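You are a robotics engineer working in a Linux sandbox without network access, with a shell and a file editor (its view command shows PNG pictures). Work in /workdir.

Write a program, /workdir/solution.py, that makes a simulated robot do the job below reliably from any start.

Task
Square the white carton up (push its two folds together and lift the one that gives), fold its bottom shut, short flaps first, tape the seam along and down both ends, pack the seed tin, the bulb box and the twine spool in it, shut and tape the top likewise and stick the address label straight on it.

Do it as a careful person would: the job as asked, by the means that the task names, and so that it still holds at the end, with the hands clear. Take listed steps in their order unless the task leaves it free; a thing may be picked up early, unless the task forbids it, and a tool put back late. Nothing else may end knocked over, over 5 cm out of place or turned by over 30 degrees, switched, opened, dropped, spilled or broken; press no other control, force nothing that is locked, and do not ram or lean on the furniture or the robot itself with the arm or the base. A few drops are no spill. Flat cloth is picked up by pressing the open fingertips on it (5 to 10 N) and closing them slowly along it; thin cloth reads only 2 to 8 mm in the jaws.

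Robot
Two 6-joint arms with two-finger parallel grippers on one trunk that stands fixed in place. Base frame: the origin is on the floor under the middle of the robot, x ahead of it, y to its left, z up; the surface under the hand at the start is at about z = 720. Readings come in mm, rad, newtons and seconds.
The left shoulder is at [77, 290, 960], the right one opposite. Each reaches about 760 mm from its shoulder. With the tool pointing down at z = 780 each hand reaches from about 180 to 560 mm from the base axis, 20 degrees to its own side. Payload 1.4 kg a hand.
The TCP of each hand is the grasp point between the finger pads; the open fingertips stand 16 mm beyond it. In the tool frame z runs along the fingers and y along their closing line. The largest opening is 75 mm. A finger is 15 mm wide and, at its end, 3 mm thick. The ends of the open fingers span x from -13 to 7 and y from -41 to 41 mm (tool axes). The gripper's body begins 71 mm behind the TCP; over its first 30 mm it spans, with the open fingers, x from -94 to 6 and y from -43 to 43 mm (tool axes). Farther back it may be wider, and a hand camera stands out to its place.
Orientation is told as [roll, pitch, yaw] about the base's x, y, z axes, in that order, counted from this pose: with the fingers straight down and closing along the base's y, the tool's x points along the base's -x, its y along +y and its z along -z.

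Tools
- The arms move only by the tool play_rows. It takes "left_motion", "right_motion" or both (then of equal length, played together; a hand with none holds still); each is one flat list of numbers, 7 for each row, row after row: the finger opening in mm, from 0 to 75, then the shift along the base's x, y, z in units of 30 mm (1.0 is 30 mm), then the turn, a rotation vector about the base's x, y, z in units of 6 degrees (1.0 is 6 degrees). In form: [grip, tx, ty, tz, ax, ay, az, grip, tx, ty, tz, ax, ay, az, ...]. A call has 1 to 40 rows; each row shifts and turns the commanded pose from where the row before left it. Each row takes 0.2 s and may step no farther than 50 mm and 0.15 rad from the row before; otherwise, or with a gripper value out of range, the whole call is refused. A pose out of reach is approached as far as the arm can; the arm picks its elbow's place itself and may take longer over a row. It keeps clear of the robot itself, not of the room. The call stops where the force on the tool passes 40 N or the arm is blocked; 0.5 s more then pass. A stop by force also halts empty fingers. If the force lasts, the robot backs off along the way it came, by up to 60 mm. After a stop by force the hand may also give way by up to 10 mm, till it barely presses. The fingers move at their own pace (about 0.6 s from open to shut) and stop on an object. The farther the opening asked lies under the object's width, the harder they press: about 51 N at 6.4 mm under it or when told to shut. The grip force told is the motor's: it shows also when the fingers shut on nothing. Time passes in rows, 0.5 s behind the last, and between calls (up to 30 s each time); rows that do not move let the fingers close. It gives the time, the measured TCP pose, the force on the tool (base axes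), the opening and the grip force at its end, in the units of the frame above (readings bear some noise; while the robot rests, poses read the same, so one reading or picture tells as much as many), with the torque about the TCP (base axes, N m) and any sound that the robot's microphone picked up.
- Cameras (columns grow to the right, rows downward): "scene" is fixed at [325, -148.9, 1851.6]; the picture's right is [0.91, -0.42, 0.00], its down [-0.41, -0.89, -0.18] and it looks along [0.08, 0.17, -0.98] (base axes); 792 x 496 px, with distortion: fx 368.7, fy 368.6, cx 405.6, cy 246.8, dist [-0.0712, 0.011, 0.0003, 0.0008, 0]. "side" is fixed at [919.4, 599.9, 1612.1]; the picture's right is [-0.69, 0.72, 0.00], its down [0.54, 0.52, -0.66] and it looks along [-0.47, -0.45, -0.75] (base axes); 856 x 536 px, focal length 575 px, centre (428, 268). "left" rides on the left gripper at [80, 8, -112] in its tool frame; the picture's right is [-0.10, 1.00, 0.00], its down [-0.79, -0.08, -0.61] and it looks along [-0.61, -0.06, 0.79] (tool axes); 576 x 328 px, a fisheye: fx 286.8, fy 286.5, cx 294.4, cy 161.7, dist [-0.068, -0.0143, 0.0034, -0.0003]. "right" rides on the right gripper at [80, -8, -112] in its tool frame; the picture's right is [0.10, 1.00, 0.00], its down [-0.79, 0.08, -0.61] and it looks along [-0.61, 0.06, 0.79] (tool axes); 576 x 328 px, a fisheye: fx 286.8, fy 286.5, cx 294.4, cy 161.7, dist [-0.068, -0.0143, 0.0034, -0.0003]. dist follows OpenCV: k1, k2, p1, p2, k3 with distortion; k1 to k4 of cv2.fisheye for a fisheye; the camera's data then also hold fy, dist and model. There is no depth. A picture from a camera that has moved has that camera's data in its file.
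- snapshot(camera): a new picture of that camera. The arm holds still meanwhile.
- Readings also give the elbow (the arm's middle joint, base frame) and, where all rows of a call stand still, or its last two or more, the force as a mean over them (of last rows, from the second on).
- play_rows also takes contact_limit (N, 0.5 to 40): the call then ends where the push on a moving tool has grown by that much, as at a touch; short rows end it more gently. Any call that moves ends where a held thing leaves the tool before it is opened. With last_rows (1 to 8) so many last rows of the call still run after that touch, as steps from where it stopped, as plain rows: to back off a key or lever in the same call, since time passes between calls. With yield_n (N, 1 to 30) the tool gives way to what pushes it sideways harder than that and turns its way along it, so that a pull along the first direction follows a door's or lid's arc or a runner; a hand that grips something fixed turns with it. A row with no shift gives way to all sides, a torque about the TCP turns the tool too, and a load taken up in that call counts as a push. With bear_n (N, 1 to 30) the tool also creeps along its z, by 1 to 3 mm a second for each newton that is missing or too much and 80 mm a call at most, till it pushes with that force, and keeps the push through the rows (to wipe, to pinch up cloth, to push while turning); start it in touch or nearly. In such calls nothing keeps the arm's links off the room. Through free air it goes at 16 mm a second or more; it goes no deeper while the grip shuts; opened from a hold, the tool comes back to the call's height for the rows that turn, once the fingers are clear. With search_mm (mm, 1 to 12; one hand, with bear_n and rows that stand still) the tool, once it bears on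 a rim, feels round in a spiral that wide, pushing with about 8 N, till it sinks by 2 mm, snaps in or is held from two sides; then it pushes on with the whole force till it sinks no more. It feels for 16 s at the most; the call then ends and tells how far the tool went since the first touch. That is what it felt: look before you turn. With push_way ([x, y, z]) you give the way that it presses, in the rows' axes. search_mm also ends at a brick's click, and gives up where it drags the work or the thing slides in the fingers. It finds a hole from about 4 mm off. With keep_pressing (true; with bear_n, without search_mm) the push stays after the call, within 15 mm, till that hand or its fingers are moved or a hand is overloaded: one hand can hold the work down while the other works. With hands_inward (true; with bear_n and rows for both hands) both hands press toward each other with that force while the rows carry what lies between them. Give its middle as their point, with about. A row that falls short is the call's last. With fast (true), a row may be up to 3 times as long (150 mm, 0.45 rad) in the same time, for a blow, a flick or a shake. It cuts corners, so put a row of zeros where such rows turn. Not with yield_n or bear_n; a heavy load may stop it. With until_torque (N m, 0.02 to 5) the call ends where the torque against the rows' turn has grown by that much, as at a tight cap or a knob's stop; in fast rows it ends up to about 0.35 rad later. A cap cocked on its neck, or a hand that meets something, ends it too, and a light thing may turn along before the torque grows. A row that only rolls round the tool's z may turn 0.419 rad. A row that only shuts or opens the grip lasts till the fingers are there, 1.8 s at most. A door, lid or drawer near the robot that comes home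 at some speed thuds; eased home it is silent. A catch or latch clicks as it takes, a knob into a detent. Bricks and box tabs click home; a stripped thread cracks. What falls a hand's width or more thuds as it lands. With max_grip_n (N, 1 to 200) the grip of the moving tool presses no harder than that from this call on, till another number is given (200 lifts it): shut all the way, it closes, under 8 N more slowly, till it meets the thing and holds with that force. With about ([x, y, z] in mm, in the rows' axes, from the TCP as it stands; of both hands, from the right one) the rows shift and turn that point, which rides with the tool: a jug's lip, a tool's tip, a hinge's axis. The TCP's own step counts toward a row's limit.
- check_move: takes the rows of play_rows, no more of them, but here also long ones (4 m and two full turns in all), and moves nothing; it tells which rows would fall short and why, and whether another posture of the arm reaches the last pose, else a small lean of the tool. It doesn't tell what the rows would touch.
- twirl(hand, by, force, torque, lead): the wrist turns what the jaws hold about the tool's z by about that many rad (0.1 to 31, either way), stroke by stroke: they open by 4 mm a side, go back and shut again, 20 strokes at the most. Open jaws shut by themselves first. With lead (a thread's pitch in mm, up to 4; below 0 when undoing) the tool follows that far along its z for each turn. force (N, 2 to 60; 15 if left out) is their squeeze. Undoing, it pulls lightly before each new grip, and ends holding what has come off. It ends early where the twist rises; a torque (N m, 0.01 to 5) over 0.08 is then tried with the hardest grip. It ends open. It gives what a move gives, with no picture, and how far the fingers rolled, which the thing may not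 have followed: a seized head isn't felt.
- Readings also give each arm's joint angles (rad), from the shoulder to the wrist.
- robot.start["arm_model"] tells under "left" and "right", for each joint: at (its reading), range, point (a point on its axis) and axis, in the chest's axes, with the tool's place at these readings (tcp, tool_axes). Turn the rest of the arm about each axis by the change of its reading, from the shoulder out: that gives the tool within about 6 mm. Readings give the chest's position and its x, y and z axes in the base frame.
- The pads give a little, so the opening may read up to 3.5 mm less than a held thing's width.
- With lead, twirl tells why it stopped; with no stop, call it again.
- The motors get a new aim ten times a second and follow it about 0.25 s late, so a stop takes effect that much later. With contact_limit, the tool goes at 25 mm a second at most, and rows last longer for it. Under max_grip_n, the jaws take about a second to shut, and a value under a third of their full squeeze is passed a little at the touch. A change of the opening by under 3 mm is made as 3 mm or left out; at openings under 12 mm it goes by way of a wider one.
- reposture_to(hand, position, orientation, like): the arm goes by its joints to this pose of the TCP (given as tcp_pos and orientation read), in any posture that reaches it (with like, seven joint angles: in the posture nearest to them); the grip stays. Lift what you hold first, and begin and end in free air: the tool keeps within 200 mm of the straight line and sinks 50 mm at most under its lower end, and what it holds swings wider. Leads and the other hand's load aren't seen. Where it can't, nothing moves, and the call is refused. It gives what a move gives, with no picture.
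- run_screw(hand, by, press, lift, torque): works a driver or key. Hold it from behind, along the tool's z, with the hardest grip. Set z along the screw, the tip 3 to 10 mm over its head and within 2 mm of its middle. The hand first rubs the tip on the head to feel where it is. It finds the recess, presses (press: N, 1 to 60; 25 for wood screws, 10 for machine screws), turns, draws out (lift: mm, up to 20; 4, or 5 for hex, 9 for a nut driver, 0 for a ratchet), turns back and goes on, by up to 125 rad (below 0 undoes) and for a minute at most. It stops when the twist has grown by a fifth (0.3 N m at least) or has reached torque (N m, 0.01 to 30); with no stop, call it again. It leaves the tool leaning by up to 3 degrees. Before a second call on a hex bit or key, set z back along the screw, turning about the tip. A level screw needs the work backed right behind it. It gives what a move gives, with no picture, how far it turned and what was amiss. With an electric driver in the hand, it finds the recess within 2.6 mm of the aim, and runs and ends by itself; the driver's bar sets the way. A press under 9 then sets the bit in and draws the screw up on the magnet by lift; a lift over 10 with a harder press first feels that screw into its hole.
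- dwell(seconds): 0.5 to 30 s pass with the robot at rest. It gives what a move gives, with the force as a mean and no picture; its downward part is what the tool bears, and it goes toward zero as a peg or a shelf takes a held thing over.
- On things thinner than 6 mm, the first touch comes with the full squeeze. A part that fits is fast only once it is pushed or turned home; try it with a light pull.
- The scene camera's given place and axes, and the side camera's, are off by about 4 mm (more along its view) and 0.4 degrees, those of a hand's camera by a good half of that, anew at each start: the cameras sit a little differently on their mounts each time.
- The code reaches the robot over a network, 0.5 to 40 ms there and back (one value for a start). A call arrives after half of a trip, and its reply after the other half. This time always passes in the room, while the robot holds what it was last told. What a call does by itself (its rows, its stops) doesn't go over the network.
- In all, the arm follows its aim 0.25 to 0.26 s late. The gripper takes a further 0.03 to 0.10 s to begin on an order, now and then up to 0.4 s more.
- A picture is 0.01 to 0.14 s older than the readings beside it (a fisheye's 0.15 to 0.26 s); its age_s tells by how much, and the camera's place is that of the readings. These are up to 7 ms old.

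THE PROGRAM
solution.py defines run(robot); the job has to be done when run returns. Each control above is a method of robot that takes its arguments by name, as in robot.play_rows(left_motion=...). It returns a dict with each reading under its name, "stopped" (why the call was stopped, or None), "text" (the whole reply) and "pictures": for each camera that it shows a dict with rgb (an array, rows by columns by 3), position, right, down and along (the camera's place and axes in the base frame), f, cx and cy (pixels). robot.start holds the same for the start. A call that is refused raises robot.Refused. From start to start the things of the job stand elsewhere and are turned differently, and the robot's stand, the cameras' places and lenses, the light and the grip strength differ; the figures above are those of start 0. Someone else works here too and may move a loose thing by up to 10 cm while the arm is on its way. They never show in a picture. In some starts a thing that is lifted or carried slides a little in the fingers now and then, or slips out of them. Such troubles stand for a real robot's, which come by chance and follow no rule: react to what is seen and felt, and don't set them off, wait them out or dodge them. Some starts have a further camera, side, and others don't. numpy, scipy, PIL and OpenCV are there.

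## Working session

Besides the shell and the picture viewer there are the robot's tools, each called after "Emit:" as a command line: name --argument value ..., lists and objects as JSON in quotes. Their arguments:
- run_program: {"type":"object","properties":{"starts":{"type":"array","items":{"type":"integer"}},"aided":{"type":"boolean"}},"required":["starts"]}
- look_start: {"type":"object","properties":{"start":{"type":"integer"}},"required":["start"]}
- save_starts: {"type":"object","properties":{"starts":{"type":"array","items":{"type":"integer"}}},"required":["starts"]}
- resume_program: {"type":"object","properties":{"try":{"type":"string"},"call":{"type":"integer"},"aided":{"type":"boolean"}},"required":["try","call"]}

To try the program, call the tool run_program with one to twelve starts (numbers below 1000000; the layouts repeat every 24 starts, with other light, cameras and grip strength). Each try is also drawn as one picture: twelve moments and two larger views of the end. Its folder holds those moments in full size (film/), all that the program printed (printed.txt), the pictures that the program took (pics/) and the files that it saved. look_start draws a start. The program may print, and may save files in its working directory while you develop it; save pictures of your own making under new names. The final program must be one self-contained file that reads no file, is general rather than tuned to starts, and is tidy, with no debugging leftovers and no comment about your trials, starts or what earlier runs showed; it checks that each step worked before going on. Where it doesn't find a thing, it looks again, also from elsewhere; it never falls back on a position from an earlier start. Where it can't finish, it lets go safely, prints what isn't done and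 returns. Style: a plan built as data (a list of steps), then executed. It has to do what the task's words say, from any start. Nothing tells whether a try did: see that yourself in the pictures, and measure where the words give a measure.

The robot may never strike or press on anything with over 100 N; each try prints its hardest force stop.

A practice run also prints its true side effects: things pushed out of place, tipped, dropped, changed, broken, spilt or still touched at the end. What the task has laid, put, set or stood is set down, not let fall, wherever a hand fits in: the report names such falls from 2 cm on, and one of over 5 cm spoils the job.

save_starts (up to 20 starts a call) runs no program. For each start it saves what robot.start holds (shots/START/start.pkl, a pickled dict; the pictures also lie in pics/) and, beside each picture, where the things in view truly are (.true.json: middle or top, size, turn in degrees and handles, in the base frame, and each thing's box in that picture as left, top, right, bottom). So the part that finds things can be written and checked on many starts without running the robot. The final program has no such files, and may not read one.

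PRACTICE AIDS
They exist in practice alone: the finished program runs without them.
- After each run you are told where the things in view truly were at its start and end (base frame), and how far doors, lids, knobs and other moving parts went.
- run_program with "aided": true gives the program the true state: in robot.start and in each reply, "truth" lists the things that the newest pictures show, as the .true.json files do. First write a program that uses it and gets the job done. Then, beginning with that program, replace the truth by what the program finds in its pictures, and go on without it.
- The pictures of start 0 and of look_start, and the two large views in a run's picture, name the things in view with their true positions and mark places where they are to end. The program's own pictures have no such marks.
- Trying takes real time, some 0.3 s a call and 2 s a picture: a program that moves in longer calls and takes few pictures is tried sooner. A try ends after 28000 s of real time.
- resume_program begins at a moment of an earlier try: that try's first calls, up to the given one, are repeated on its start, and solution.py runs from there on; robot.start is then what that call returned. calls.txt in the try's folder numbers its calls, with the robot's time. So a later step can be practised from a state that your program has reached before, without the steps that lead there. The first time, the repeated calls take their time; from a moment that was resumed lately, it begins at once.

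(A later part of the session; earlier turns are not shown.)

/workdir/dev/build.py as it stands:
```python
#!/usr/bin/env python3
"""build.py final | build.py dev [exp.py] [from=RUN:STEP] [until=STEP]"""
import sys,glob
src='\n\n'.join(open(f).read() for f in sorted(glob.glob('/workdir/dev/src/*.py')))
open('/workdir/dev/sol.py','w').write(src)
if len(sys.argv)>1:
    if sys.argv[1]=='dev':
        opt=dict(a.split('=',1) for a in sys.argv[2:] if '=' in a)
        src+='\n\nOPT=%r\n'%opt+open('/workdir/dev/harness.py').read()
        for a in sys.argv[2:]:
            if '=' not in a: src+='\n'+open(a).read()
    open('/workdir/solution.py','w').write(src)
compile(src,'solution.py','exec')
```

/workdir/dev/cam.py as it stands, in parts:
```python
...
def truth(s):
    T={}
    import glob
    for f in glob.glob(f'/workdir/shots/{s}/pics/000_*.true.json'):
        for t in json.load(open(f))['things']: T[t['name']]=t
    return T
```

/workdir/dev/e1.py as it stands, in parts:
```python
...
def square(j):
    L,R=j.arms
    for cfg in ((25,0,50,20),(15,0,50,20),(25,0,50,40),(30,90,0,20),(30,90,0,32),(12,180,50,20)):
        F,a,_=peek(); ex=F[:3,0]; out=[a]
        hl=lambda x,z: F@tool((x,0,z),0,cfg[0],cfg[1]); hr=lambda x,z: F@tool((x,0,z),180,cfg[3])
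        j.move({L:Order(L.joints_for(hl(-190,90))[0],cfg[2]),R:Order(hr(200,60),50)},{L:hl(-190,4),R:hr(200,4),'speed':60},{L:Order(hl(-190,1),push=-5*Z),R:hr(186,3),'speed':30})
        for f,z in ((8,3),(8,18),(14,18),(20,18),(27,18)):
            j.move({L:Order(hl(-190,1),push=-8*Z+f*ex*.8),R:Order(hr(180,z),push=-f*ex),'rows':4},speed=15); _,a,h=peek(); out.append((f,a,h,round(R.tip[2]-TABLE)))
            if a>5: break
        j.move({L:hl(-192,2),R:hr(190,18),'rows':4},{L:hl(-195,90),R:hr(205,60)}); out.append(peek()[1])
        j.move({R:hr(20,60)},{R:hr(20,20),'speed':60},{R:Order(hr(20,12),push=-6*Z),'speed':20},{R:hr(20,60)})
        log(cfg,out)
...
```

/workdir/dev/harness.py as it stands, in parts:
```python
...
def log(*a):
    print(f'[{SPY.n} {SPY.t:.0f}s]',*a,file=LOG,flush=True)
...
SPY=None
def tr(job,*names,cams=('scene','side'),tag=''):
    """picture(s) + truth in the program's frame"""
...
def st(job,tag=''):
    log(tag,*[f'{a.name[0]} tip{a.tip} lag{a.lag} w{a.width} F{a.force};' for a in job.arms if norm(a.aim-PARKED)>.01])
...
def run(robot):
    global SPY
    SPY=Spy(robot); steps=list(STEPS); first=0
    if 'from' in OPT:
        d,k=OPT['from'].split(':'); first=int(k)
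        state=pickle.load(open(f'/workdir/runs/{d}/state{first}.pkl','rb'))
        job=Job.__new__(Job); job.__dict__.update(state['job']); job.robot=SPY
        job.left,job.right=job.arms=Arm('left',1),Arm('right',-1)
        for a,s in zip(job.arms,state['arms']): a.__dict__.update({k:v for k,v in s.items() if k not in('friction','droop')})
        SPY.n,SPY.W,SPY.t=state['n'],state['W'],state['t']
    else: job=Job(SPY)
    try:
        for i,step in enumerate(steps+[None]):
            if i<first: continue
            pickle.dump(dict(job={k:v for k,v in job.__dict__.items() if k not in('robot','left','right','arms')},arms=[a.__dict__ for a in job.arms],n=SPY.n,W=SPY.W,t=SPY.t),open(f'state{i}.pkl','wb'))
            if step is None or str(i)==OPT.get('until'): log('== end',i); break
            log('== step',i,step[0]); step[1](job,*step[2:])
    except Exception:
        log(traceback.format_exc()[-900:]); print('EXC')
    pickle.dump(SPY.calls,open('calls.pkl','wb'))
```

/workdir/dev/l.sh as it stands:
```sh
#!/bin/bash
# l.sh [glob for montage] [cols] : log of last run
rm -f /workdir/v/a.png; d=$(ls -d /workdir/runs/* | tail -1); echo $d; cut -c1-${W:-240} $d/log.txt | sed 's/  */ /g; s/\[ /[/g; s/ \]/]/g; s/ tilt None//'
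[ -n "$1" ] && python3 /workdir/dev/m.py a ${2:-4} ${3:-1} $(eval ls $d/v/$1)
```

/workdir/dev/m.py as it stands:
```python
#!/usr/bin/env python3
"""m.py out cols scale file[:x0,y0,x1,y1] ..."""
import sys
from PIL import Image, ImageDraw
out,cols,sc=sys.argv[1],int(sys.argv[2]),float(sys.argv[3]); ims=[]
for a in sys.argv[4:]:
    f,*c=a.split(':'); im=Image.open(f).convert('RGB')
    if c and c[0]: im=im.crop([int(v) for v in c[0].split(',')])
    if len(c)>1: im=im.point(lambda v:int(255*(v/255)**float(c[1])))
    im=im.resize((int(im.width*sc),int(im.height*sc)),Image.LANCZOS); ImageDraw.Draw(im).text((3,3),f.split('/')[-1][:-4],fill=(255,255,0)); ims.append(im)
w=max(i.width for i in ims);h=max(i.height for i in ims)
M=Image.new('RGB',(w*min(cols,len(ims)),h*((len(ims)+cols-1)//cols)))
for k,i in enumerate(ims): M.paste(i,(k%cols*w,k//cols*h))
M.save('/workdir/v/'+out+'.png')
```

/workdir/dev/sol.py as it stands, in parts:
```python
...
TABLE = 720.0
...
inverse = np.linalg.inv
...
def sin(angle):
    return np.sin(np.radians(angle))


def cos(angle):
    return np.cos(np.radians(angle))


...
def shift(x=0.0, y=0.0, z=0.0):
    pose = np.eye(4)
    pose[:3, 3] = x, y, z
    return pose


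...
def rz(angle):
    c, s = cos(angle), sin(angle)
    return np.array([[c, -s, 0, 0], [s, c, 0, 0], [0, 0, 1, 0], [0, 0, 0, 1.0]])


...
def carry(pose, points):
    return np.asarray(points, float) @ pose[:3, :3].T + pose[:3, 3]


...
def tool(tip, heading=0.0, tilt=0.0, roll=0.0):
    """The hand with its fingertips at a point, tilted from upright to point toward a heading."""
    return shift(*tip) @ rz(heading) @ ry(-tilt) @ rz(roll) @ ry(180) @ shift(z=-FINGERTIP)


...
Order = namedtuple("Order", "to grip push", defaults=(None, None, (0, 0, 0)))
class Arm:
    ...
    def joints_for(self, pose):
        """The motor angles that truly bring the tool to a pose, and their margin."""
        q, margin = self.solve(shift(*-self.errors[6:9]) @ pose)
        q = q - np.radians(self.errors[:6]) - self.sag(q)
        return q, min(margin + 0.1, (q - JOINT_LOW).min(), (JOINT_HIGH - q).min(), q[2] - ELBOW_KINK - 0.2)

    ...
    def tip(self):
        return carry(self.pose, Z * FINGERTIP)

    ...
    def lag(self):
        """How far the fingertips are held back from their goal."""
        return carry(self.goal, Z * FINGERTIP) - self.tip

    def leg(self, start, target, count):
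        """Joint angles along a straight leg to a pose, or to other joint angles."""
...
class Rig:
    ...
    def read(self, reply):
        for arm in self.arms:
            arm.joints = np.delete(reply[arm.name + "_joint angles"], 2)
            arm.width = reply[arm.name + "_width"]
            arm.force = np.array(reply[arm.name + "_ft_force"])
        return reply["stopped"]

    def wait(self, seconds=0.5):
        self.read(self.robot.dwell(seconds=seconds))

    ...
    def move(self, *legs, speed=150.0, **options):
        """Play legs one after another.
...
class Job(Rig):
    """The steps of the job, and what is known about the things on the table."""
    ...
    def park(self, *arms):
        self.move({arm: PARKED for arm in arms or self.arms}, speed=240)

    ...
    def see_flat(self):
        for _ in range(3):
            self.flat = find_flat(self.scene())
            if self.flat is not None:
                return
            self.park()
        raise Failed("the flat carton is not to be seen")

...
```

```bash
cd /workdir; python3 - <<'E'
p='dev/e1.py'; s=open(p).read()
s=s.replace("((25,0,50,20),(15,0,50,20),(25,0,50,40),(30,90,0,20),(30,90,0,32),(12,180,50,20))","((30,90,0,20),(15,0,50,20),(25,0,50,12),(30,90,0,36),(32,0,50,25),(12,180,50,20))")
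s=s.replace("R:hr(186,3),'speed':30})","R:hr(186,3),'speed':30},{R:hr(170,2),'speed':20})")
s=s.replace("((8,3),(8,18),(14,18),(20,18),(27,18))","((8,2),(9,18),(12,18),(15,18),(18,18),(22,18),(27,18))").replace("hr(180,z),push","hr(176,z),push").replace("f*ex*.8","(f-2)*ex")
s=s.replace("out.append((f,a,h,round(R.tip[2]-TABLE)))","out.append(f'{f}N:{a} h{h-798:.0f} {carry(inverse(F),R.tip)[::2].round()}')")
open(p,'w').write(s)
E
python3 dev/build.py dev dev/e1.py from=007_start9:3; sed -i 's/log(traceback.format_exc()\[-900:\])/log("EXC",[l.strip()[:110] for l in traceback.format_exc().split(chr(10)) if l.strip() and l.strip()[0] not in "~^"][-5:])/' dev/harness.py
```

```text
(no output)
```

Emit:
resume_program --try "007_start9" --call 53 --aided true

```text
start 9: the program ran to its end; ended at 119 s after 37 calls; force stops 0; side effects: gc carton is still touched; picture: runs/015_start9/film.png
truly, at the start (base frame, mm): white carton middle [463.0, 48.0, 722.0], turned -80.0 degrees; seed tin middle [467.0, -377.0, 734.0], turned -94.0 degrees; white carton inside top [419.0, 40.0, 798.0], turned -80.0 degrees; bulb box middle [556.0, -482.0, 740.0], turned -179.0 degrees; twine spool middle [499.0, 547.0, 740.0], turned 79.0 degrees; address label middle [635.0, -251.0, 795.0], turned -99.0 degrees; red tape gun middle [598.0, 292.0, 749.0], turned 7.0 degrees
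truly, at the end (base frame, mm): seed tin middle [467.0, -377.0, 734.0], turned -94.0 degrees; white carton inside top [368.0, -29.0, 798.0], turned -64.0 degrees; bulb box middle [556.0, -482.0, 740.0], turned -179.0 degrees; twine spool middle [499.0, 547.0, 740.0], turned 79.0 degrees; address label middle [635.0, -251.0, 795.0], turned -99.0 degrees; white carton back wall middle [473.0, -145.0, 731.0], turned to 178.0 degrees (shut 90.0, open 0.0); white carton left wall middle [396.0, 17.0, 728.0], turned to 2.0 degrees (shut 90.0, open 0.0); white carton right wall middle [486.0, -172.0, 724.0], turned to 2.0 degrees (shut 90.0, open 0.0); white carton back bottom flap middle [393.0, -183.0, 731.0], turned to 0.0 degrees (shut 90.0, open 0.0); white carton right bottom flap middle [410.0, -209.0, 724.0], turned to -0.0 degrees (shut 90.0, open 0.0); white carton left top flap middle [472.0, 54.0, 729.0], turned to -1.2 degrees (shut 90.0, open 0.0); white carton left bottom flap middle [319.0, -19.0, 728.0], turned to 0.0 degrees (shut 90.0, open 0.0); white carton back top flap middle [553.0, -107.0, 731.0], turned to 0.3 degrees (shut 90.0, open 0.0); white carton front bottom flap middle [328.0, -48.0, 722.0], turned to 0.0 degrees (shut 90.0, open 0.0); white carton front top flap middle [489.0, 29.0, 722.0], turned to 0.2 degrees (shut 90.0, open 0.0); label feeder middle [660.0, -255.0, 757.0], turned -99.0 degrees
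truly, parts that move: white carton left wall turns from 90 (shut) to 0 (open) degrees: 2 at the start, 2 to 2 on the way, 2 at the end; white carton right wall turns from 90 (shut) to 0 (open) degrees: 2 at the start, 2 to 2 on the way, 2 at the end; white carton left top flap turns from 90 (shut) to 0 (open) degrees: 0 at the start, -1.3 to 0 on the way, -1.2 at the end; white carton left bottom flap turns from 90 (shut) to 0 (open) degrees: 0 at the start, 0 to 0 on the way, 0 at the end; white carton back wall turns from 90 (shut) to 0 (open) degrees: 178 at the start, 178 to 178 on the way, 178 at the end; white carton right bottom flap turns from 90 (shut) to 0 (open) degrees: -0 at the start, -0 to -0 on the way, -0 at the end; white carton front top flap turns from 90 (shut) to 0 (open) degrees: 0 at the start, -0.1 to 0.2 on the way, 0.2 at the end; white carton front bottom flap turns from 90 (shut) to 0 (open) degrees: 0 at the start, 0 to 0 on the way, 0 at the end
EXC
```

```bash
cd /workdir; W=300 dev/l.sh | head -9
```

```text
/workdir/runs/015_start9
[53 72s] == step 3 square
[73 99s] (30, 90, 0, 20) [-1, '8N:2.0 h2 [173. 7.]', '9N:2.0 h2 [126. 20.]', '12N:2.0 h0 [110. 24.]', '15N:2.0 h0 [93. 27.]', '18N:2.0 h0 [77. 32.]', '22N:2.0 h1 [55. 38.]', '27N:2.0 h1 [29. 48.]', 2.0]
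[88 117s] STOP stopped in row 4 (left hand): the arm was blocked (hand on something outside); the commanded pose is now the measured one
[90 119s] Traceback (most recent call last):
 File "solution.py", line 634, in run
 log('== step',i,step[0]); step[1](job,*step[2:])
 ~~~~~~~^^^^^^^^^^^^^^^
 File "solution.py", line 651, in square
```

```bash
cd /workdir
cat > dev/e1.py <<'E'
def square(j):
    j.see_flat(); F=j.flat; L,R=j.arms; ex=F[:3,0]
    hl=lambda x,z,t=25: F@tool((x,0,z),0,t); hr=lambda x,z,t=36: F@tool((x,0,z),180,t)
    j.move({L:Order(hl(-190,60),66),R:Order(hr(200,60),66)},{L:hl(-190,4),R:hr(200,4),'speed':50},{L:Order(hl(-190,1),push=-5*Z),R:hr(186,4),'speed':30},{R:hr(172,3),'speed':20},{L:Order(hl(-190,1),push=-8*Z+10*ex),R:Order(hr(177,3),push=-12*ex),'rows':4})
    for a,f in ((0,20),(6,26),(12,22),(20,15),(30,12),(45,8),(60,6),(75,5),(90,4),(100,4)):
        j.move({R:Order(hr(27+150*cos(a),3+150*sin(a)-max(0,a-30)*.3),push=-f*ex),L:Order(hl(-190,2,25+a*.25),push=-8*Z+f*.85*ex),'rows':4},speed=30)
        log(a,f,carry(inverse(F),L.tip),carry(inverse(F),R.tip),R.force); tr(j,'white carton','angles',tag=f'a{a}',cams=('side',))
    j.move({R:hr(100,120),L:Order(hl(-190,2,36),push=-3*Z)},speed=30); tr(j,'white carton','angles',tag='free');j.move({R:hr(190,120)},speed=50); j.wait(3); tr(j,'white carton','angles',tag='free')
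STEPS=[('begin',Job.begin),('cal',Job.calibrate_arms),('gauge',gauge),('square',square)]
E
python3 dev/build.py dev dev/e1.py from=007_start9:3
```

```text
(no output)
```

Emit:
resume_program --try "007_start9" --call 53 --aided true

```text
start 9: the program ran to its end; ended at 113 s after 30 calls; force stops 0; side effects: none; picture: runs/016_start9/film.png
truly, at the start (base frame, mm): white carton middle [463.0, 48.0, 722.0], turned -80.0 degrees; seed tin middle [467.0, -377.0, 734.0], turned -94.0 degrees; white carton inside top [419.0, 40.0, 798.0], turned -80.0 degrees; bulb box middle [556.0, -482.0, 740.0], turned -179.0 degrees; twine spool middle [499.0, 547.0, 740.0], turned 79.0 degrees; address label middle [635.0, -251.0, 795.0], turned -99.0 degrees; red tape gun middle [598.0, 292.0, 749.0], turned 7.0 degrees
truly, at the end (base frame, mm): seed tin middle [467.0, -377.0, 734.0], turned -94.0 degrees; white carton inside top [421.0, 34.0, 798.0], turned -81.0 degrees; bulb box middle [556.0, -482.0, 740.0], turned -179.0 degrees; twine spool middle [499.0, 547.0, 740.0], turned 79.0 degrees; address label middle [635.0, -252.0, 795.0], turned -99.0 degrees; white carton left wall middle [460.0, 71.0, 728.0], turned to 2.0 degrees (shut 90.0, open 0.0); white carton left bottom flap middle [376.0, 57.0, 728.0], turned to 0.0 degrees (shut 90.0, open 0.0); white carton left top flap middle [543.0, 85.0, 728.0], turned to 0.0 degrees (shut 90.0, open 0.0); white carton front bottom flap middle [377.0, 26.0, 722.0], turned to 0.0 degrees (shut 90.0, open 0.0); white carton front top flap middle [552.0, 56.0, 722.0], turned to 0.0 degrees (shut 90.0, open 0.0); white carton right wall middle [494.0, -137.0, 724.0], turned to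 2.0 degrees (shut 90.0, open 0.0); white carton back wall middle [489.0, -107.0, 731.0], turned to 178.0 degrees (shut 90.0, open 0.0); white carton right top flap middle [578.0, -123.0, 724.0], turned to -0.0 degrees (shut 90.0, open 0.0); white carton right bottom flap middle [411.0, -151.0, 724.0], turned to -0.0 degrees (shut 90.0, open 0.0); label feeder middle [660.0, -256.0, 757.0], turned -99.0 degrees; white carton back top flap middle [577.0, -92.0, 731.0], turned to 0.1 degrees (shut 90.0, open 0.0)
truly, parts that move: white carton left wall turns from 90 (shut) to 0 (open) degrees: 2 at the start, 2 to 2 on the way, 2 at the end; white carton right wall turns from 90 (shut) to 0 (open) degrees: 2 at the start, 2 to 2 on the way, 2 at the end; white carton left top flap turns from 90 (shut) to 0 (open) degrees: 0 at the start, 0 to 0 on the way, 0 at the end; white carton left bottom flap turns from 90 (shut) to 0 (open) degrees: 0 at the start, 0 to 0 on the way, 0 at the end; white carton back wall turns from 90 (shut) to 0 (open) degrees: 178 at the start, 178 to 178 on the way, 178 at the end; white carton right bottom flap turns from 90 (shut) to 0 (open) degrees: -0 at the start, -0 to -0 on the way, -0 at the end; white carton front top flap turns from 90 (shut) to 0 (open) degrees: 0 at the start, 0 to 0 on the way, 0 at the end; white carton front bottom flap turns from 90 (shut) to 0 (open) degrees: 0 at the start, 0 to 0 on the way, 0 at the end
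```

```bash
cd /workdir; dev/l.sh '{005,008,009,011}*side.png'
```

```text
/workdir/runs/016_start9
[53 72s] == step 3 square
[57 86s] 0 20 [-174.6 -4.4 3.8] [79. -16.4 35.1] [-6.3 0.3 2.]
[58 86s] #0 a0 bw=178 lw=2 rw=2
[59 88s] 6 26 [-170. -4.7 5.4] [48.1 -25. 56.2] [1.6 0. -3.4]
[60 88s] #1 a6 bw=178 lw=2 rw=2
[61 89s] 12 22 [-170.5 -5. 5.2] [54.1 -23.4 69.] [-0.5 0.6 -2.9]
[62 89s] #2 a12 bw=178 lw=2 rw=2
[63 91s] 20 15 [-172.9 -4.9 4.6] [78.3 -14.5 77.9] [-0.9 -0.1 -3.4]
[64 91s] #3 a20 bw=178 lw=2 rw=2
[65 92s] 30 12 [-173.4 -5.3 3.8] [85.4 -10.9 94.9] [-0.1 0. -3.8]
[66 92s] #4 a30 bw=178 lw=2 rw=2
[67 94s] 45 8 [-175.2 -5.4 3.2] [85.3 -7.5 115.5] [-0.7 -0.8 -3.2]
[68 94s] #5 a45 bw=178 lw=2 rw=2
[69 96s] 60 6 [-176.6 -5.2 3.] [66.2 -6.8 133.1] [0.9 -0.4 -2.2]
[70 96s] #6 a60 bw=178 lw=2 rw=2
[71 99s] 75 5 [-178.9 -4.6 2.6] [39.7 -1.3 137.6] [0.2 -0.1 -2.4]
[72 99s] #7 a75 bw=178 lw=2 rw=2
[73 101s] 90 4 [-179.8 -4.6 2.7] [6.1 -0.4 139.7] [-5.4 -2.7 -0.4]
[74 101s] #8 a90 bw=178 lw=2 rw=2
[75 102s] 100 4 [-179.9 -4.2 3.] [-21.1 1.7 141.8] [-6.8 -3. -0.8]
[76 102s] #9 a100 bw=178 lw=2 rw=2
[79 107s] #10 free bw=178 lw=2 rw=2
[83 113s] #11 free bw=178 lw=2 rw=2
[83 113s] == end 4
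```

```bash
cd /workdir; cat > dev/e1.py <<'E'
def square(j):
    j.see_flat(); F=j.flat; L,R=j.arms; ex=F[:3,0]
    def rep(*a): log(*a,carry(inverse(F),L.tip),carry(inverse(F),R.tip),R.force)
    hl=lambda x,z,t=25: F@tool((x,0,z),0,t); hr=lambda x,z,t=25: F@tool((x,0,z),180,t)
    j.move({L:Order(hl(-190,60),60),R:Order(hr(196,60),60)},{L:hl(-190,4),R:hr(196,4),'speed':50},{L:Order(hl(-190,1),push=-5*Z),R:hr(186,3),'speed':30},{R:hr(176,2),'speed':20}); rep('in')
    j.move({L:Order(hl(-190,1),push=-8*Z+4*ex),R:Order(hr(175,0),push=-4*ex-4*Z),'rows':3}); rep('press')
    j.move({L:Order(hl(-190,1),push=-8*Z+16*ex),R:Order(hr(175,0),push=-15*ex-4*Z),'rows':5}); rep('press')
    for a,f in ((6,24),(12,22),(20,15),(30,12),(45,8),(60,6),(75,5),(90,4),(100,4)):
        j.move({R:Order(hr(26+150*cos(a),2+150*sin(a)-max(0,a-30)*.3,25+a*.15),push=-f*ex),L:Order(hl(-190,2,25+a*.25),push=-8*Z+f*ex),'rows':4},speed=30)
        rep(a,f); tr(j,'white carton','angles',tag=f'a{a}',cams=('side',))
        if R.lag@ex>40: return
    j.move({R:hr(100,120),L:Order(hl(-190,2,36),push=-3*Z)},speed=30); tr(j,'white carton','angles',tag='free');j.move({R:hr(190,120)},speed=50); j.wait(3); tr(j,'white carton','angles',tag='free')
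STEPS=[('begin',Job.begin),('cal',Job.calibrate_arms),('gauge',gauge),('square',square)]
E
python3 dev/build.py dev dev/e1.py from=007_start9:3
```

```text
(no output)
```

Emit:
resume_program --try "007_start9" --call 53 --aided true

```text
start 9: the program ran to its end; ended at 88 s after 7 calls; force stops 0; side effects: gc carton left top is still touched; picture: runs/017_start9/film.png
truly, at the start (base frame, mm): white carton middle [463.0, 48.0, 722.0], turned -80.0 degrees; seed tin middle [467.0, -377.0, 734.0], turned -94.0 degrees; white carton inside top [419.0, 40.0, 798.0], turned -80.0 degrees; bulb box middle [556.0, -482.0, 740.0], turned -179.0 degrees; twine spool middle [499.0, 547.0, 740.0], turned 79.0 degrees; address label middle [635.0, -251.0, 795.0], turned -99.0 degrees; red tape gun middle [598.0, 292.0, 749.0], turned 7.0 degrees
truly, at the end (base frame, mm): seed tin middle [467.0, -377.0, 734.0], turned -94.0 degrees; white carton inside top [368.0, -29.0, 800.0], turned -65.0 degrees; bulb box middle [556.0, -482.0, 740.0], turned -179.0 degrees; twine spool middle [499.0, 547.0, 740.0], turned 79.0 degrees; address label middle [635.0, -253.0, 795.0], turned -99.0 degrees; white carton back wall middle [471.0, -145.0, 730.0], turned to 178.0 degrees (shut 90.0, open 0.0); white carton left top flap middle [473.0, 54.0, 730.0], turned to 0.4 degrees (shut 90.0, open 0.0); white carton back top flap middle [552.0, -109.0, 730.0], turned to 0.3 degrees (shut 90.0, open 0.0); white carton right wall middle [483.0, -173.0, 723.0], turned to 2.0 degrees (shut 90.0, open 0.0); white carton left wall middle [396.0, 18.0, 730.0], turned to 2.0 degrees (shut 90.0, open 0.0); white carton front top flap middle [489.0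, 28.0, 723.0], turned to -0.0 degrees (shut 90.0, open 0.0); white carton back bottom flap middle [390.0, -182.0, 730.0], turned to 0.0 degrees (shut 90.0, open 0.0); white carton right bottom flap middle [406.0, -208.0, 723.0], turned to 0.0 degrees (shut 90.0, open 0.0); white carton front bottom flap middle [328.0, -46.0, 723.0], turned to 0.0 degrees (shut 90.0, open 0.0); white carton left bottom flap middle [319.0, -17.0, 730.0], turned to 0.0 degrees (shut 90.0, open 0.0); red tape gun middle [598.0, 292.0, 749.0], turned 7.0 degrees
truly, parts that move: white carton left wall turns from 90 (shut) to 0 (open) degrees: 2 at the start, 2 to 2 on the way, 2 at the end; white carton right wall turns from 90 (shut) to 0 (open) degrees: 2 at the start, 2 to 2 on the way, 2 at the end; white carton left top flap turns from 90 (shut) to 0 (open) degrees: 0 at the start, 0 to 0.4 on the way, 0.4 at the end; white carton left bottom flap turns from 90 (shut) to 0 (open) degrees: 0 at the start, 0 to 0 on the way, 0 at the end; white carton back wall turns from 90 (shut) to 0 (open) degrees: 178 at the start, 178 to 178 on the way, 178 at the end; white carton right bottom flap turns from 90 (shut) to 0 (open) degrees: -0 at the start, -0 to -0 on the way, 0 at the end; white carton front top flap turns from 90 (shut) to 0 (open) degrees: 0 at the start, 0 to 0 on the way, -0 at the end; white carton front bottom flap turns from 90 (shut) to 0 (open) degrees: 0 at the start, 0 to 0 on the way, 0 at the end
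```

```bash
cd /workdir; dev/l.sh '{004,007,008,010}*side.png' 2>&1 | head -30
```

```text
/workdir/runs/017_start9
[53 72s] == step 3 square
[56 84s] in [-191. -2.4 1.4] [179.2 3.2 7.7] [4.4 -1.2 -0.2]
[57 85s] press [-189.6 -2.6 1.5] [174.2 1.6 4.9] [1.7 -4.7 8.]
[58 86s] press [-185.5 -2.8 2.2] [169.1 0.8 5.1] [2.3 -13.9 8.9]
[59 88s] 6 24 [-154.9 -19.2 6.9] [46.1 -22.5 45.4] [-0.9 -0.2 -2.6]
[60 88s] #0 a6 bw=178 lw=2 rw=2
[60 88s] == end 4
ls: cannot access '/workdir/runs/017_start9/v/004*side.png': No such file or directory
ls: cannot access '/workdir/runs/017_start9/v/007*side.png': No such file or directory
ls: cannot access '/workdir/runs/017_start9/v/008*side.png': No such file or directory
ls: cannot access '/workdir/runs/017_start9/v/010*side.png': No such file or directory
Traceback (most recent call last):
  File "/workdir/dev/m.py", line 11, in <module>
    w=max(i.width for i in ims);h=max(i.height for i in ims)
ValueError: max() iterable argument is empty
```

```bash
cd /workdir; python3 - <<'E'
p='dev/e1.py'; s=open(p).read()
a=s.index("    j.move({L:Order(hl(-190,60),60)"); b=s.index("    for a,f in")
s=s[:a]+'''    j.move({L:Order(hl(-191,60),60),R:Order(hr(193,60),60)},{L:hl(-191,4),R:hr(193,4),'speed':50},{L:Order(hl(-191,1),push=-6*Z),R:Order(hr(193,1),push=-5*Z),'rows':3}); rep('in')
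    j.move({L:Order(hl(-186,1),push=-7*Z+15*ex),R:Order(hr(184,1),push=-15*ex-5*Z),'rows':10}); rep('press')
'''+s[b:].replace("hr(26+","hr(34+").replace("hl(-190,","hl(-186,")
open(p,'w').write(s)
E
sed -i 's/^\[ -n "\$1" \] && python3\(.*\)$/[ -n "$1" ] \&\& python3\1 2>\/dev\/null/; s/\$(eval ls \$d\/v\/\$1)/$(eval ls $d\/v\/$1 2>\/dev\/null)/' dev/l.sh
python3 dev/build.py dev dev/e1.py from=007_start9:3
```

```text
(no output)
```

Emit:
resume_program --try "007_start9" --call 53 --aided true

```text
start 9: the program ran to its end; ended at 112 s after 29 calls; force stops 0; side effects: none; picture: runs/018_start9/film.png
truly, at the start (base frame, mm): white carton middle [463.0, 48.0, 722.0], turned -80.0 degrees; seed tin middle [467.0, -377.0, 734.0], turned -94.0 degrees; white carton inside top [419.0, 40.0, 798.0], turned -80.0 degrees; bulb box middle [556.0, -482.0, 740.0], turned -179.0 degrees; twine spool middle [499.0, 547.0, 740.0], turned 79.0 degrees; address label middle [635.0, -251.0, 795.0], turned -99.0 degrees; red tape gun middle [598.0, 292.0, 749.0], turned 7.0 degrees
truly, at the end (base frame, mm): white carton middle [468.0, 44.0, 722.0], turned -80.0 degrees; seed tin middle [467.0, -377.0, 734.0], turned -94.0 degrees; white carton inside top [424.0, 37.0, 798.0], turned -80.0 degrees; bulb box middle [556.0, -482.0, 740.0], turned -179.0 degrees; twine spool middle [499.0, 547.0, 740.0], turned 79.0 degrees; address label middle [635.0, -251.0, 795.0], turned -99.0 degrees; white carton left wall middle [460.0, 92.0, 773.0], turned to 39.3 degrees (shut 90.0, open 0.0); white carton left bottom flap middle [376.0, 77.0, 773.0], turned to 0.1 degrees (shut 90.0, open 0.0); white carton left top flap middle [544.0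, 106.0, 773.0], turned to 0.0 degrees (shut 90.0, open 0.0); white carton right wall middle [496.0, -118.0, 770.0], turned to 39.3 degrees (shut 90.0, open 0.0); white carton front bottom flap middle [381.0, 29.0, 722.0], turned to 0.0 degrees (shut 90.0, open 0.0); white carton front top flap middle [556.0, 60.0, 722.0], turned to 0.0 degrees (shut 90.0, open 0.0); white carton back wall middle [488.0, -70.0, 821.0], turned to 140.7 degrees (shut 90.0, open 0.0); white carton right bottom flap middle [413.0, -132.0, 770.0], turned to -0.0 degrees (shut 90.0, open 0.0); white carton right top flap middle [580.0, -103.0, 770.0], turned to -0.0 degrees (shut 90.0, open 0.0); white carton back bottom flap middle [400.0, -85.0, 821.0], turned to 0.0 degrees (shut 90.0, open 0.0)
truly, parts that move: white carton left wall turns from 90 (shut) to 0 (open) degrees: 2 at the start, 2 to 93.9 on the way, 39.3 at the end; white carton right wall turns from 90 (shut) to 0 (open) degrees: 2 at the start, 2 to 93.9 on the way, 39.3 at the end; white carton left top flap turns from 90 (shut) to 0 (open) degrees: 0 at the start, 0 to 0 on the way, 0 at the end; white carton back wall turns from 90 (shut) to 0 (open) degrees: 178 at the start, 86.1 to 178 on the way, 140.7 at the end; white carton left bottom flap turns from 90 (shut) to 0 (open) degrees: 0 at the start, 0 to 0.1 on the way, 0.1 at the end; white carton right bottom flap turns from 90 (shut) to 0 (open) degrees: -0 at the start, -0 to -0 on the way, -0 at the end; white carton front top flap turns from 90 (shut) to 0 (open) degrees: 0 at the start, 0 to 0 on the way, 0 at the end; white carton back top flap turns from 90 (shut) to 0 (open) degrees: 0 at the start, 0 to 0 on the way, 0 at the end
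```

```bash
cd /workdir; dev/l.sh '{004,007,008,010}*side.png'
```

```text
/workdir/runs/018_start9
[53 72s] == step 3 square
[56 83s] in [-193.1 -1.9 0.6] [192.3 -3.4 -1.] [0.3 -1.1 7.8]
[57 86s] press [-178. 0.7 2.1] [183.8 -3.7 1.4] [6.2 -16. 4.5]
[58 87s] 6 24 [-172.3 0.2 4.4] [177.2 -3.5 16.8] [4.5 -22. -2.6]
[59 87s] #0 a6 bw=178 lw=2 rw=2
[60 89s] 12 22 [-168.2 0.5 8.8] [170.3 -2.5 40.2] [3. -19.4 0.6]
[61 89s] #1 a12 bw=164.1 lw=15.9 rw=15.9
[62 90s] 20 15 [-171.2 0.6 8.4] [166.4 0.5 64.] [3.7 -14.6 0.5]
[63 90s] #2 a20 bw=154.2 lw=25.8 rw=25.8
[64 92s] 30 12 [-172.9 1. 8.8] [152.7 0.2 88.6] [2.6 -10.7 0.2]
[65 92s] #3 a30 bw=143.3 lw=36.7 rw=36.7
[66 94s] 45 8 [-176. 1. 9.1] [131.6 -0.7 112.5] [0.4 -7.5 0.1]
[67 94s] #4 a45 bw=130.5 lw=49.5 rw=49.5
[68 96s] 60 6 [-179.5 0.9 9.] [99.3 0.7 134.8] [-0.3 -5.2 0.6]
[69 96s] #5 a60 bw=115.1 lw=64.9 rw=64.9 | white carton [460.9 47.3 722.] yaw -80.0 tilt 0 [720.0, 723.0]
[70 98s] 75 5 [-181.6 -2.4 2.7] [57.6 4.4 149.3] [0.3 -3.5 1.6]
[71 98s] #6 a75 bw=96.9 lw=83.1 rw=83.1 | white carton [460.9 43.3 722.] yaw -80.0 tilt 0 [720.0, 723.0]
[72 100s] 90 4 [-182.3 -1.9 2.5] [41.5 4.2 149.8] [4.4 -9.3 7.7]
[73 100s] #7 a90 bw=90.8 lw=89.2 rw=89.2 | white carton [461.9 43.3 722.] yaw -80.0 tilt 0 [720.0, 724.0]
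[74 102s] 100 4 [-184.2 -1.9 2.9] [29.5 3.3 147.7] [3.2 -12.9 11.1]
[75 102s] #8 a100 bw=86.1 lw=93.9 rw=93.9 | white carton [461.9 43.3 723.] yaw -80.0 tilt 0 [720.0, 725.0]
[78 106s] #9 free bw=138.3 lw=41.7 rw=41.7 | white carton [461.9 45.3 722.] yaw -80.0 tilt 0 [720.0, 723.0]
[82 112s] #10 free bw=140.7 lw=39.3 rw=39.3 | white carton [461.9 45.3 722.] yaw -80.0 tilt 0 [720.0, 723.0]
[82 112s] == end 4
```

```bash
cd /workdir
cp dev/e1.py dev/sq_ok.py; cat > dev/e1.py <<'E'
def ang(tag=''):
    T=tr(J,'white carton','angles',tag=tag,cams=('side',))
def over(j):
    global J; J=j
    F=j.flat@shift(5,3); L,R=j.arms; ex=F[:3,0]
    j.move({L:shift(0,30,120)@L.goal})
    P=max((F@tool((-70,-114,3),h,48,r) for r in(-90,90) for h in (70,90)),key=lambda p:L.joints_for(p)[1]); log(L.joints_for(P))
    j.move({L:Order(L.joints_for(shift(-50,120,140)@P)[0],0)},{L:shift(-40,0,40)@P},{L:shift(0,0,10)@P,'speed':50},{L:Order(P,push=-10*Z),'speed':20}); st(j); ang('pin')
    hr=lambda a,off=0,f=0: {R:Order(F@tool((30+120*cos(a)+(8+off)*sin(a),0,3+120*sin(a)-(8+off)*cos(a)),180,np.interp(a,[90,140],[48,15])),push=F[:3,:3]@[-f*sin(a),0,f*cos(a)])}
    j.move({R:F@tool((170,0,70),180,48)},speed=50)
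    for top,hold in ((90,0),(90,25),(115,0),(135,0),(155,0)):
        j.move(*[hr(a,0,3) for a in np.linspace(55,top,6)],speed=80); ang(f'at{top}'); st(j)
        if hold: j.wait(hold)
        j.move(*[hr(a,5) for a in np.linspace(top,55,5)],{R:F@tool((170,0,70),180,48)},speed=120); j.wait(1); ang('free')
    j.wait(20); ang('later')
STEPS=[0,0,0,0,('over',over)]
E
python3 dev/build.py dev dev/e1.py from=018_start9:4
```

```text
(no output)
```

Emit:
resume_program --try "018_start9" --call 82 --aided true

```text
start 9: the program ran to its end; ended at 213 s after 32 calls; force stops 0; side effects: none; picture: runs/019_start9/film.png
truly, at the start (base frame, mm): white carton middle [463.0, 48.0, 722.0], turned -80.0 degrees; seed tin middle [467.0, -377.0, 734.0], turned -94.0 degrees; white carton inside top [419.0, 40.0, 798.0], turned -80.0 degrees; bulb box middle [556.0, -482.0, 740.0], turned -179.0 degrees; twine spool middle [499.0, 547.0, 740.0], turned 79.0 degrees; address label middle [635.0, -251.0, 795.0], turned -99.0 degrees; red tape gun middle [598.0, 292.0, 749.0], turned 7.0 degrees
truly, at the end (base frame, mm): white carton middle [448.0, 138.0, 722.0], turned -80.0 degrees; seed tin middle [467.0, -377.0, 734.0], turned -94.0 degrees; white carton inside top [404.0, 130.0, 798.0], turned -80.0 degrees; bulb box middle [556.0, -482.0, 740.0], turned -179.0 degrees; twine spool middle [499.0, 547.0, 740.0], turned 79.0 degrees; address label middle [635.0, -251.0, 795.0], turned -99.0 degrees; white carton back bottom flap middle [385.0, -15.0, 779.0], turned to 0.0 degrees (shut 90.0, open 0.0); white carton right bottom flap middle [395.0, -50.0, 749.0], turned to -0.0 degrees (shut 90.0, open 0.0); white carton front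 bottom flap middle [360.0, 123.0, 722.0], turned to 0.0 degrees (shut 90.0, open 0.0); white carton left bottom flap middle [358.0, 159.0, 752.0], turned to 0.1 degrees (shut 90.0, open 0.0); label feeder middle [660.0, -255.0, 757.0], turned -99.0 degrees; white carton back wall middle [472.0, 0.0, 779.0], turned to 159.0 degrees (shut 90.0, open 0.0); white carton right wall middle [478.0, -35.0, 749.0], turned to 21.0 degrees (shut 90.0, open 0.0); white carton left wall middle [442.0, 173.0, 752.0], turned to 21.0 degrees (shut 90.0, open 0.0); white carton right top flap middle [562.0, -20.0, 749.0], turned to -0.0 degrees (shut 90.0, open 0.0); white carton back top flap middle [560.0, 16.0, 779.0], turned to 0.0 degrees (shut 90.0, open 0.0)
truly, parts that move: white carton left wall turns from 90 (shut) to 0 (open) degrees: 2 at the start, 2 to 93.9 on the way, 21 at the end; white carton right wall turns from 90 (shut) to 0 (open) degrees: 2 at the start, 2 to 93.9 on the way, 21 at the end; white carton left top flap turns from 90 (shut) to 0 (open) degrees: 0 at the start, 0 to 0 on the way, 0 at the end; white carton back wall turns from 90 (shut) to 0 (open) degrees: 178 at the start, 86.1 to 178 on the way, 159 at the end; white carton left bottom flap turns from 90 (shut) to 0 (open) degrees: 0 at the start, 0 to 0.1 on the way, 0.1 at the end; white carton right bottom flap turns from 90 (shut) to 0 (open) degrees: -0 at the start, -0 to -0 on the way, -0 at the end; white carton front top flap turns from 90 (shut) to 0 (open) degrees: 0 at the start, 0 to 0 on the way, 0 at the end; white carton back top flap turns from 90 (shut) to 0 (open) degrees: 0 at the start, 0 to 0 on the way, 0 at the end
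```

```bash
cd /workdir; dev/l.sh '{000,007,009,010}*side.png'; tail -2 runs/018_start9/calls.txt | cut -c1-100
```

```text
/workdir/runs/019_start9
[82 112s] == step 4 over
[83 114s] (array([1.1, 0.8, 2.2, -0.5, 2.2, -0.8]), np.float64(0.8535277693837271))
[84 118s] TEXT ["left hand out of reach, approached as far as the arm can: row 19 (row 19: the arm would meet the robot's body; short by 9.0 mm and 0.017 rad)"]
[84 118s] l tip[307. 25.5 769.2] lag[41.9 -5.5 -46.2] w0.0 F[-0.1 3.7 3.3]; r tip[503. -213.1 844.1] lag[-1. 0.9 -4.1] w60.0 F[-5.7 -0.4 0.5];
[85 118s] #0 pin bw=140.7 lw=39.3 rw=39.3
[88 123s] #1 at90 bw=140.4 lw=39.6 rw=39.6
[88 123s] l tip[307.4 25.2 769.5] lag[41.4 -5.3 -46.5] w0.0 F[-0.3 1.9 3.]; r tip[474.2 -52.8 843.8] lag[5.5 -14. -0.9] w60.0 F[7.3 0.4 -1.1];
[91 127s] #2 free bw=140.4 lw=39.6
[93 130s] #3 at90 bw=140.4 lw=39.6 rw=39.6
[93 130s] l tip[307.3 23.6 770.] lag[41.6 -3.7 -47.] w0.0 F[-0.7 1.5 2.2]; r tip[473.6 -52.8 842.7] lag[6. -14. 0.2] w60.0 F[8.4 1.1 -1.3];
[97 160s] #4 free bw=140.4 lw=39.6
[99 164s] #5 at115 bw=140.4 lw=39.6 rw=39.6
[99 164s] l tip[307.1 22.9 769.4] lag[41.8 -3. -46.5] w0.0 F[0. 0.3 0.8]; r tip[463.9 -1. 838.4] lag[6.9 -15.2 -3.3] w60.0 F[-8.2 -3.1 -0.3];
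[102 170s] #6 free bw=140.4 lw=39.6
[104 175s] #7 at135 bw=144.9 lw=35.1 rw=35.1
[104 175s] l tip[307.3 22.3 769.2] lag[41.6 -2.4 -46.2] w0.0 F[-0.6 0.5 0.7]; r tip[459. 29.6 813.7] lag[5.6 -10.6 -0.3] w60.0 F[-8.2 -6.2 -0.3];
[107 181s] #8 free bw=147.7 lw=32.3
[109 186s] #9 at155 bw=160.7 lw=19.3 rw=19.3
[109 186s] l tip[307.5 22.6 769.4] lag[41.4 -2.6 -46.4] w0.0 F[-0.6 0.6 1.9]; r tip[456.5 46.3 777.2] lag[3.6 -1.6 3.7] w60.0 F[-8.2 -7.5 -0.3];
[112 193s] #10 free bw=159 lw=21
[114 213s] #11 later bw=159 lw=21
[114 213s] == end 5
81 112.1 s snapshot
82 112.2 s snapshot
```

```bash
cd /workdir; cp dev/sq_ok.py dev/e1.py; python3 - <<'E'
p='dev/e1.py'; s=open(p).read()
a=s.index("    for a,f in"); b=s.index("STEPS")
s=s[:a]+'''    leg=lambda a,f:{R:Order(hr(34+150*cos(a),2+150*sin(a)-max(0,a-30)*.1,25+a*.22),push=-f*ex),L:Order(hl(-186,2,25+a*.25),push=-8*Z+f*ex*.9),'rows':4}
    j.move(*[leg(a,f) for a,f in ((6,24),(12,22),(22,12),(35,7),(50,5),(65,4))],speed=40); rep(); tr(j,'angles',cams=('side',))
    for a in (75,85,92,100):
        j.move(leg(a,3),speed=30); rep(a); tr(j,'white carton','angles',tag=f'a{a}',cams=('side',))
        j.move({R:shift(*(20*ex+3*Z))@R.goal,L:Order(L.goal,push=-5*Z)},speed=30); j.wait(2); tr(j,'white carton','angles',tag='off',cams=('side',))
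    j.move({R:hr(150,200),L:hl(-200,20,45)},{L:hl(-240,200,45)},speed=60); j.park(); j.wait(20); tr(j,'white carton','angles',tag='free')
'''+s[b:]
open(p,'w').write(s)
E
python3 dev/build.py dev dev/e1.py from=007_start9:3
```

```text
(no output)
```

Emit:
resume_program --try "007_start9" --call 53 --aided true

```text
start 9: the program ran to its end; ended at 149 s after 31 calls; force stops 0; side effects: none; picture: runs/020_start9/film.png
truly, at the start (base frame, mm): white carton middle [463.0, 48.0, 722.0], turned -80.0 degrees; seed tin middle [467.0, -377.0, 734.0], turned -94.0 degrees; white carton inside top [419.0, 40.0, 798.0], turned -80.0 degrees; bulb box middle [556.0, -482.0, 740.0], turned -179.0 degrees; twine spool middle [499.0, 547.0, 740.0], turned 79.0 degrees; address label middle [635.0, -251.0, 795.0], turned -99.0 degrees; red tape gun middle [598.0, 292.0, 749.0], turned 7.0 degrees
truly, at the end (base frame, mm): seed tin middle [467.0, -377.0, 734.0], turned -94.0 degrees; white carton inside top [420.0, 32.0, 798.0], turned -80.0 degrees; bulb box middle [556.0, -482.0, 740.0], turned -179.0 degrees; twine spool middle [499.0, 547.0, 740.0], turned 79.0 degrees; address label middle [635.0, -252.0, 795.0], turned -99.0 degrees
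truly, parts that move: white carton left wall turns from 90 (shut) to 0 (open) degrees: 2 at the start, 2 to 2.1 on the way, 2 at the end; white carton right wall turns from 90 (shut) to 0 (open) degrees: 2 at the start, 2 to 2.1 on the way, 2 at the end; white carton left top flap turns from 90 (shut) to 0 (open) degrees: 0 at the start, 0 to 0 on the way, 0 at the end; white carton back wall turns from 90 (shut) to 0 (open) degrees: 178 at the start, 177.9 to 178 on the way, 178 at the end; white carton left bottom flap turns from 90 (shut) to 0 (open) degrees: 0 at the start, 0 to 0 on the way, -0 at the end; white carton right bottom flap turns from 90 (shut) to 0 (open) degrees: -0 at the start, -0 to -0 on the way, -0 at the end; white carton front top flap turns from 90 (shut) to 0 (open) degrees: 0 at the start, 0 to 0.1 on the way, 0.1 at the end; white carton back top flap turns from 90 (shut) to 0 (open) degrees: 0 at the start, -0.5 to 0 on the way, -0.5 at the end
```

```bash
cd /workdir; dev/l.sh '{005,007,009}*.png'
```

```text
/workdir/runs/020_start9
[53 72s] == step 3 square
[56 83s] in [-192.7 -1.5 1.4] [192.7 -3.6 -1.4] [0. -1.1 7.8]
[57 86s] press [-178.8 0.8 2.9] [182.5 -3.6 1.3] [8.4 -16.5 3.9]
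[58 92s] [-173.7 -0.7 4.9] [78.1 -4.4 137.9] [0.5 -0.1 -3.4]
[59 92s] #0 bw=177.9 lw=2.1 rw=2.1
[60 94s] 75 [-174.4 -0.9 4.5] [59. 2.6 146.1] [5.6 0.5 -0.6]
[61 94s] #1 a75 bw=177.9 lw=2.1 rw=2.1
[64 98s] #2 off bw=178 lw=2 rw=2
[65 100s] 85 [-176.1 -0.3 3.9] [34.1 -0.7 147.] [8.6 0.2 0.1]
[66 100s] #3 a85 bw=178 lw=2 rw=2
[69 104s] #4 off bw=178 lw=2 rw=2
[70 106s] 92 [-176.2 -0.8 3.2] [15.1 -0.9 148.3] [7.6 1.1 -0.3]
[71 106s] #5 a92 bw=178 lw=2 rw=2
[74 111s] #6 off bw=178 lw=2 rw=2
[75 113s] 100 [-176.5 -0.7 3.3] [-4.5 -0.3 147.9] [2.4 0. 1.8]
[76 113s] #7 a100 bw=178 lw=2 rw=2
[79 117s] #8 off bw=178 lw=2 rw=2
[84 149s] #9 free
[84 149s] == end 4
```

View /workdir/v/a.png

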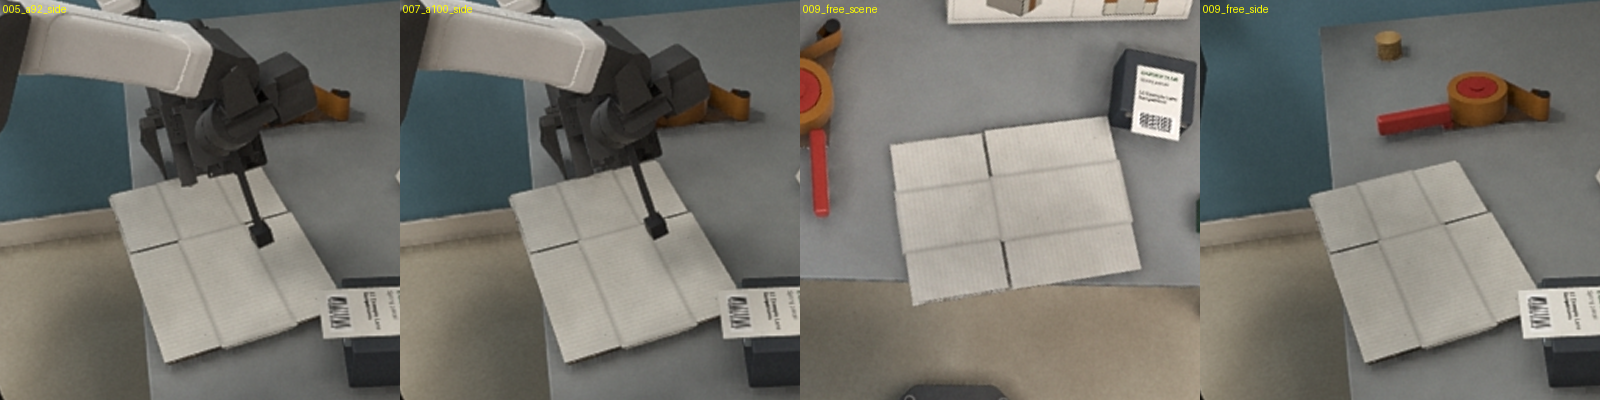

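```bash
cd /workdir; cat > dev/e1.py <<'E'
def peek():
    SPY.snapshot(camera='side'); T=SPY.fresh
    t=SPY.truth['white carton inside']; F=SPY.W@shift(*t['top'][:2],TABLE)@rz(t['yaw'])@shift(75,44.3)
    a=[T[n]['now'] for n in('white carton left wall','white carton right wall') if n in T]+[180-T[n]['now'] for n in ('white carton back wall',) if n in T]
    return F,round((a+[-1])[0],1),t['top'][2]
def square(j):
    L,R=j.arms
    for cfg in ((25,90,0,25),(25,90,0,15),(25,90,0,33),(15,90,0,25),(32,0,60,25),(12,0,60,25)):
        F,a,_=peek(); ex=F[:3,0]; out=[a]
        hl=lambda x,z: F@tool((x,0,z),0,cfg[0],cfg[1]); hr=lambda x,z: F@tool((x,0,z),180,cfg[3])
        j.move({L:Order(L.joints_for(hl(-191,90))[0],cfg[2]),R:Order(hr(193,60),60)},{L:hl(-191,4),R:hr(193,4),'speed':60},{L:Order(hl(-191,1),push=-6*Z),R:Order(hr(193,1),push=-5*Z),'rows':3},
          {L:Order(hl(-188,1),push=-8*Z+9*ex),R:Order(hr(180,1),push=-11*ex-4*Z),'rows':8})
        for f in (9,12,16,20,25,30):
            j.move({L:Order(hl(-188,1),push=-8*Z+(f-2)*ex),R:Order(hr(180,18),push=-f*ex),'rows':4},speed=20); _,a,h=peek(); x=carry(inverse(F),R.tip); out.append(f'{f}N:{a} h{h-798:.0f} {x[::2].round()}')
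            if a>4 or x[0]<155: break
        j.move({L:hl(-192,2),R:hr(190,22),'rows':4},{L:hl(-195,90),R:hr(205,60)}); out.append(peek()[1])
        log(cfg,out)
STEPS=[('begin',Job.begin),('cal',Job.calibrate_arms),('gauge',gauge),('square',square)]
E
python3 dev/build.py dev dev/e1.py from=007_start9:3
```

```text
(no output)
```

Emit:
resume_program --try "007_start9" --call 53 --aided true

```text
start 9: the program ran to its end; ended at 106 s after 26 calls; force stops 0; side effects: gc carton is still touched; picture: runs/021_start9/film.png
truly, at the start (base frame, mm): white carton middle [463.0, 48.0, 722.0], turned -80.0 degrees; seed tin middle [467.0, -377.0, 734.0], turned -94.0 degrees; white carton inside top [419.0, 40.0, 798.0], turned -80.0 degrees; bulb box middle [556.0, -482.0, 740.0], turned -179.0 degrees; twine spool middle [499.0, 547.0, 740.0], turned 79.0 degrees; address label middle [635.0, -251.0, 795.0], turned -99.0 degrees; red tape gun middle [598.0, 292.0, 749.0], turned 7.0 degrees
truly, at the end (base frame, mm): seed tin middle [467.0, -377.0, 734.0], turned -94.0 degrees; white carton inside top [417.0, 47.0, 798.0], turned -80.0 degrees; bulb box middle [556.0, -482.0, 740.0], turned -179.0 degrees; twine spool middle [499.0, 547.0, 740.0], turned 79.0 degrees; address label middle [635.0, -251.0, 795.0], turned -99.0 degrees; white carton left wall middle [455.0, 84.0, 728.0], turned to 2.0 degrees (shut 90.0, open 0.0); white carton right wall middle [491.0, -123.0, 724.0], turned to 2.0 degrees (shut 90.0, open 0.0); white carton left bottom flap middle [372.0, 70.0, 728.0], turned to 0.0 degrees (shut 90.0, open 0.0); white carton back wall middle [486.0, -93.0, 731.0], turned to 178.0 degrees (shut 90.0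, open 0.0); white carton left top flap middle [539.0, 99.0, 728.0], turned to 0.0 degrees (shut 90.0, open 0.0); white carton right bottom flap middle [408.0, -137.0, 724.0], turned to -0.0 degrees (shut 90.0, open 0.0); white carton right top flap middle [575.0, -108.0, 724.0], turned to -0.1 degrees (shut 90.0, open 0.0); white carton front bottom flap middle [373.0, 40.0, 722.0], turned to 0.0 degrees (shut 90.0, open 0.0); white carton front top flap middle [548.0, 70.0, 722.0], turned to 0.2 degrees (shut 90.0, open 0.0); white carton back bottom flap middle [399.0, -108.0, 731.0], turned to 0.1 degrees (shut 90.0, open 0.0); white carton back top flap middle [574.0, -78.0, 731.0], turned to 0.1 degrees (shut 90.0, open 0.0)
truly, parts that move: white carton left wall turns from 90 (shut) to 0 (open) degrees: 2 at the start, 2 to 7 on the way, 2 at the end; white carton right wall turns from 90 (shut) to 0 (open) degrees: 2 at the start, 2 to 7 on the way, 2 at the end; white carton left top flap turns from 90 (shut) to 0 (open) degrees: 0 at the start, 0 to 0 on the way, 0 at the end; white carton left bottom flap turns from 90 (shut) to 0 (open) degrees: 0 at the start, 0 to 0 on the way, 0 at the end; white carton back wall turns from 90 (shut) to 0 (open) degrees: 178 at the start, 173 to 178 on the way, 178 at the end; white carton right bottom flap turns from 90 (shut) to 0 (open) degrees: -0 at the start, -0 to -0 on the way, -0 at the end; white carton front top flap turns from 90 (shut) to 0 (open) degrees: 0 at the start, 0 to 0.2 on the way, 0.2 at the end; white carton front bottom flap turns from 90 (shut) to 0 (open) degrees: 0 at the start, 0 to 0 on the way, 0 at the end
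EXC
```

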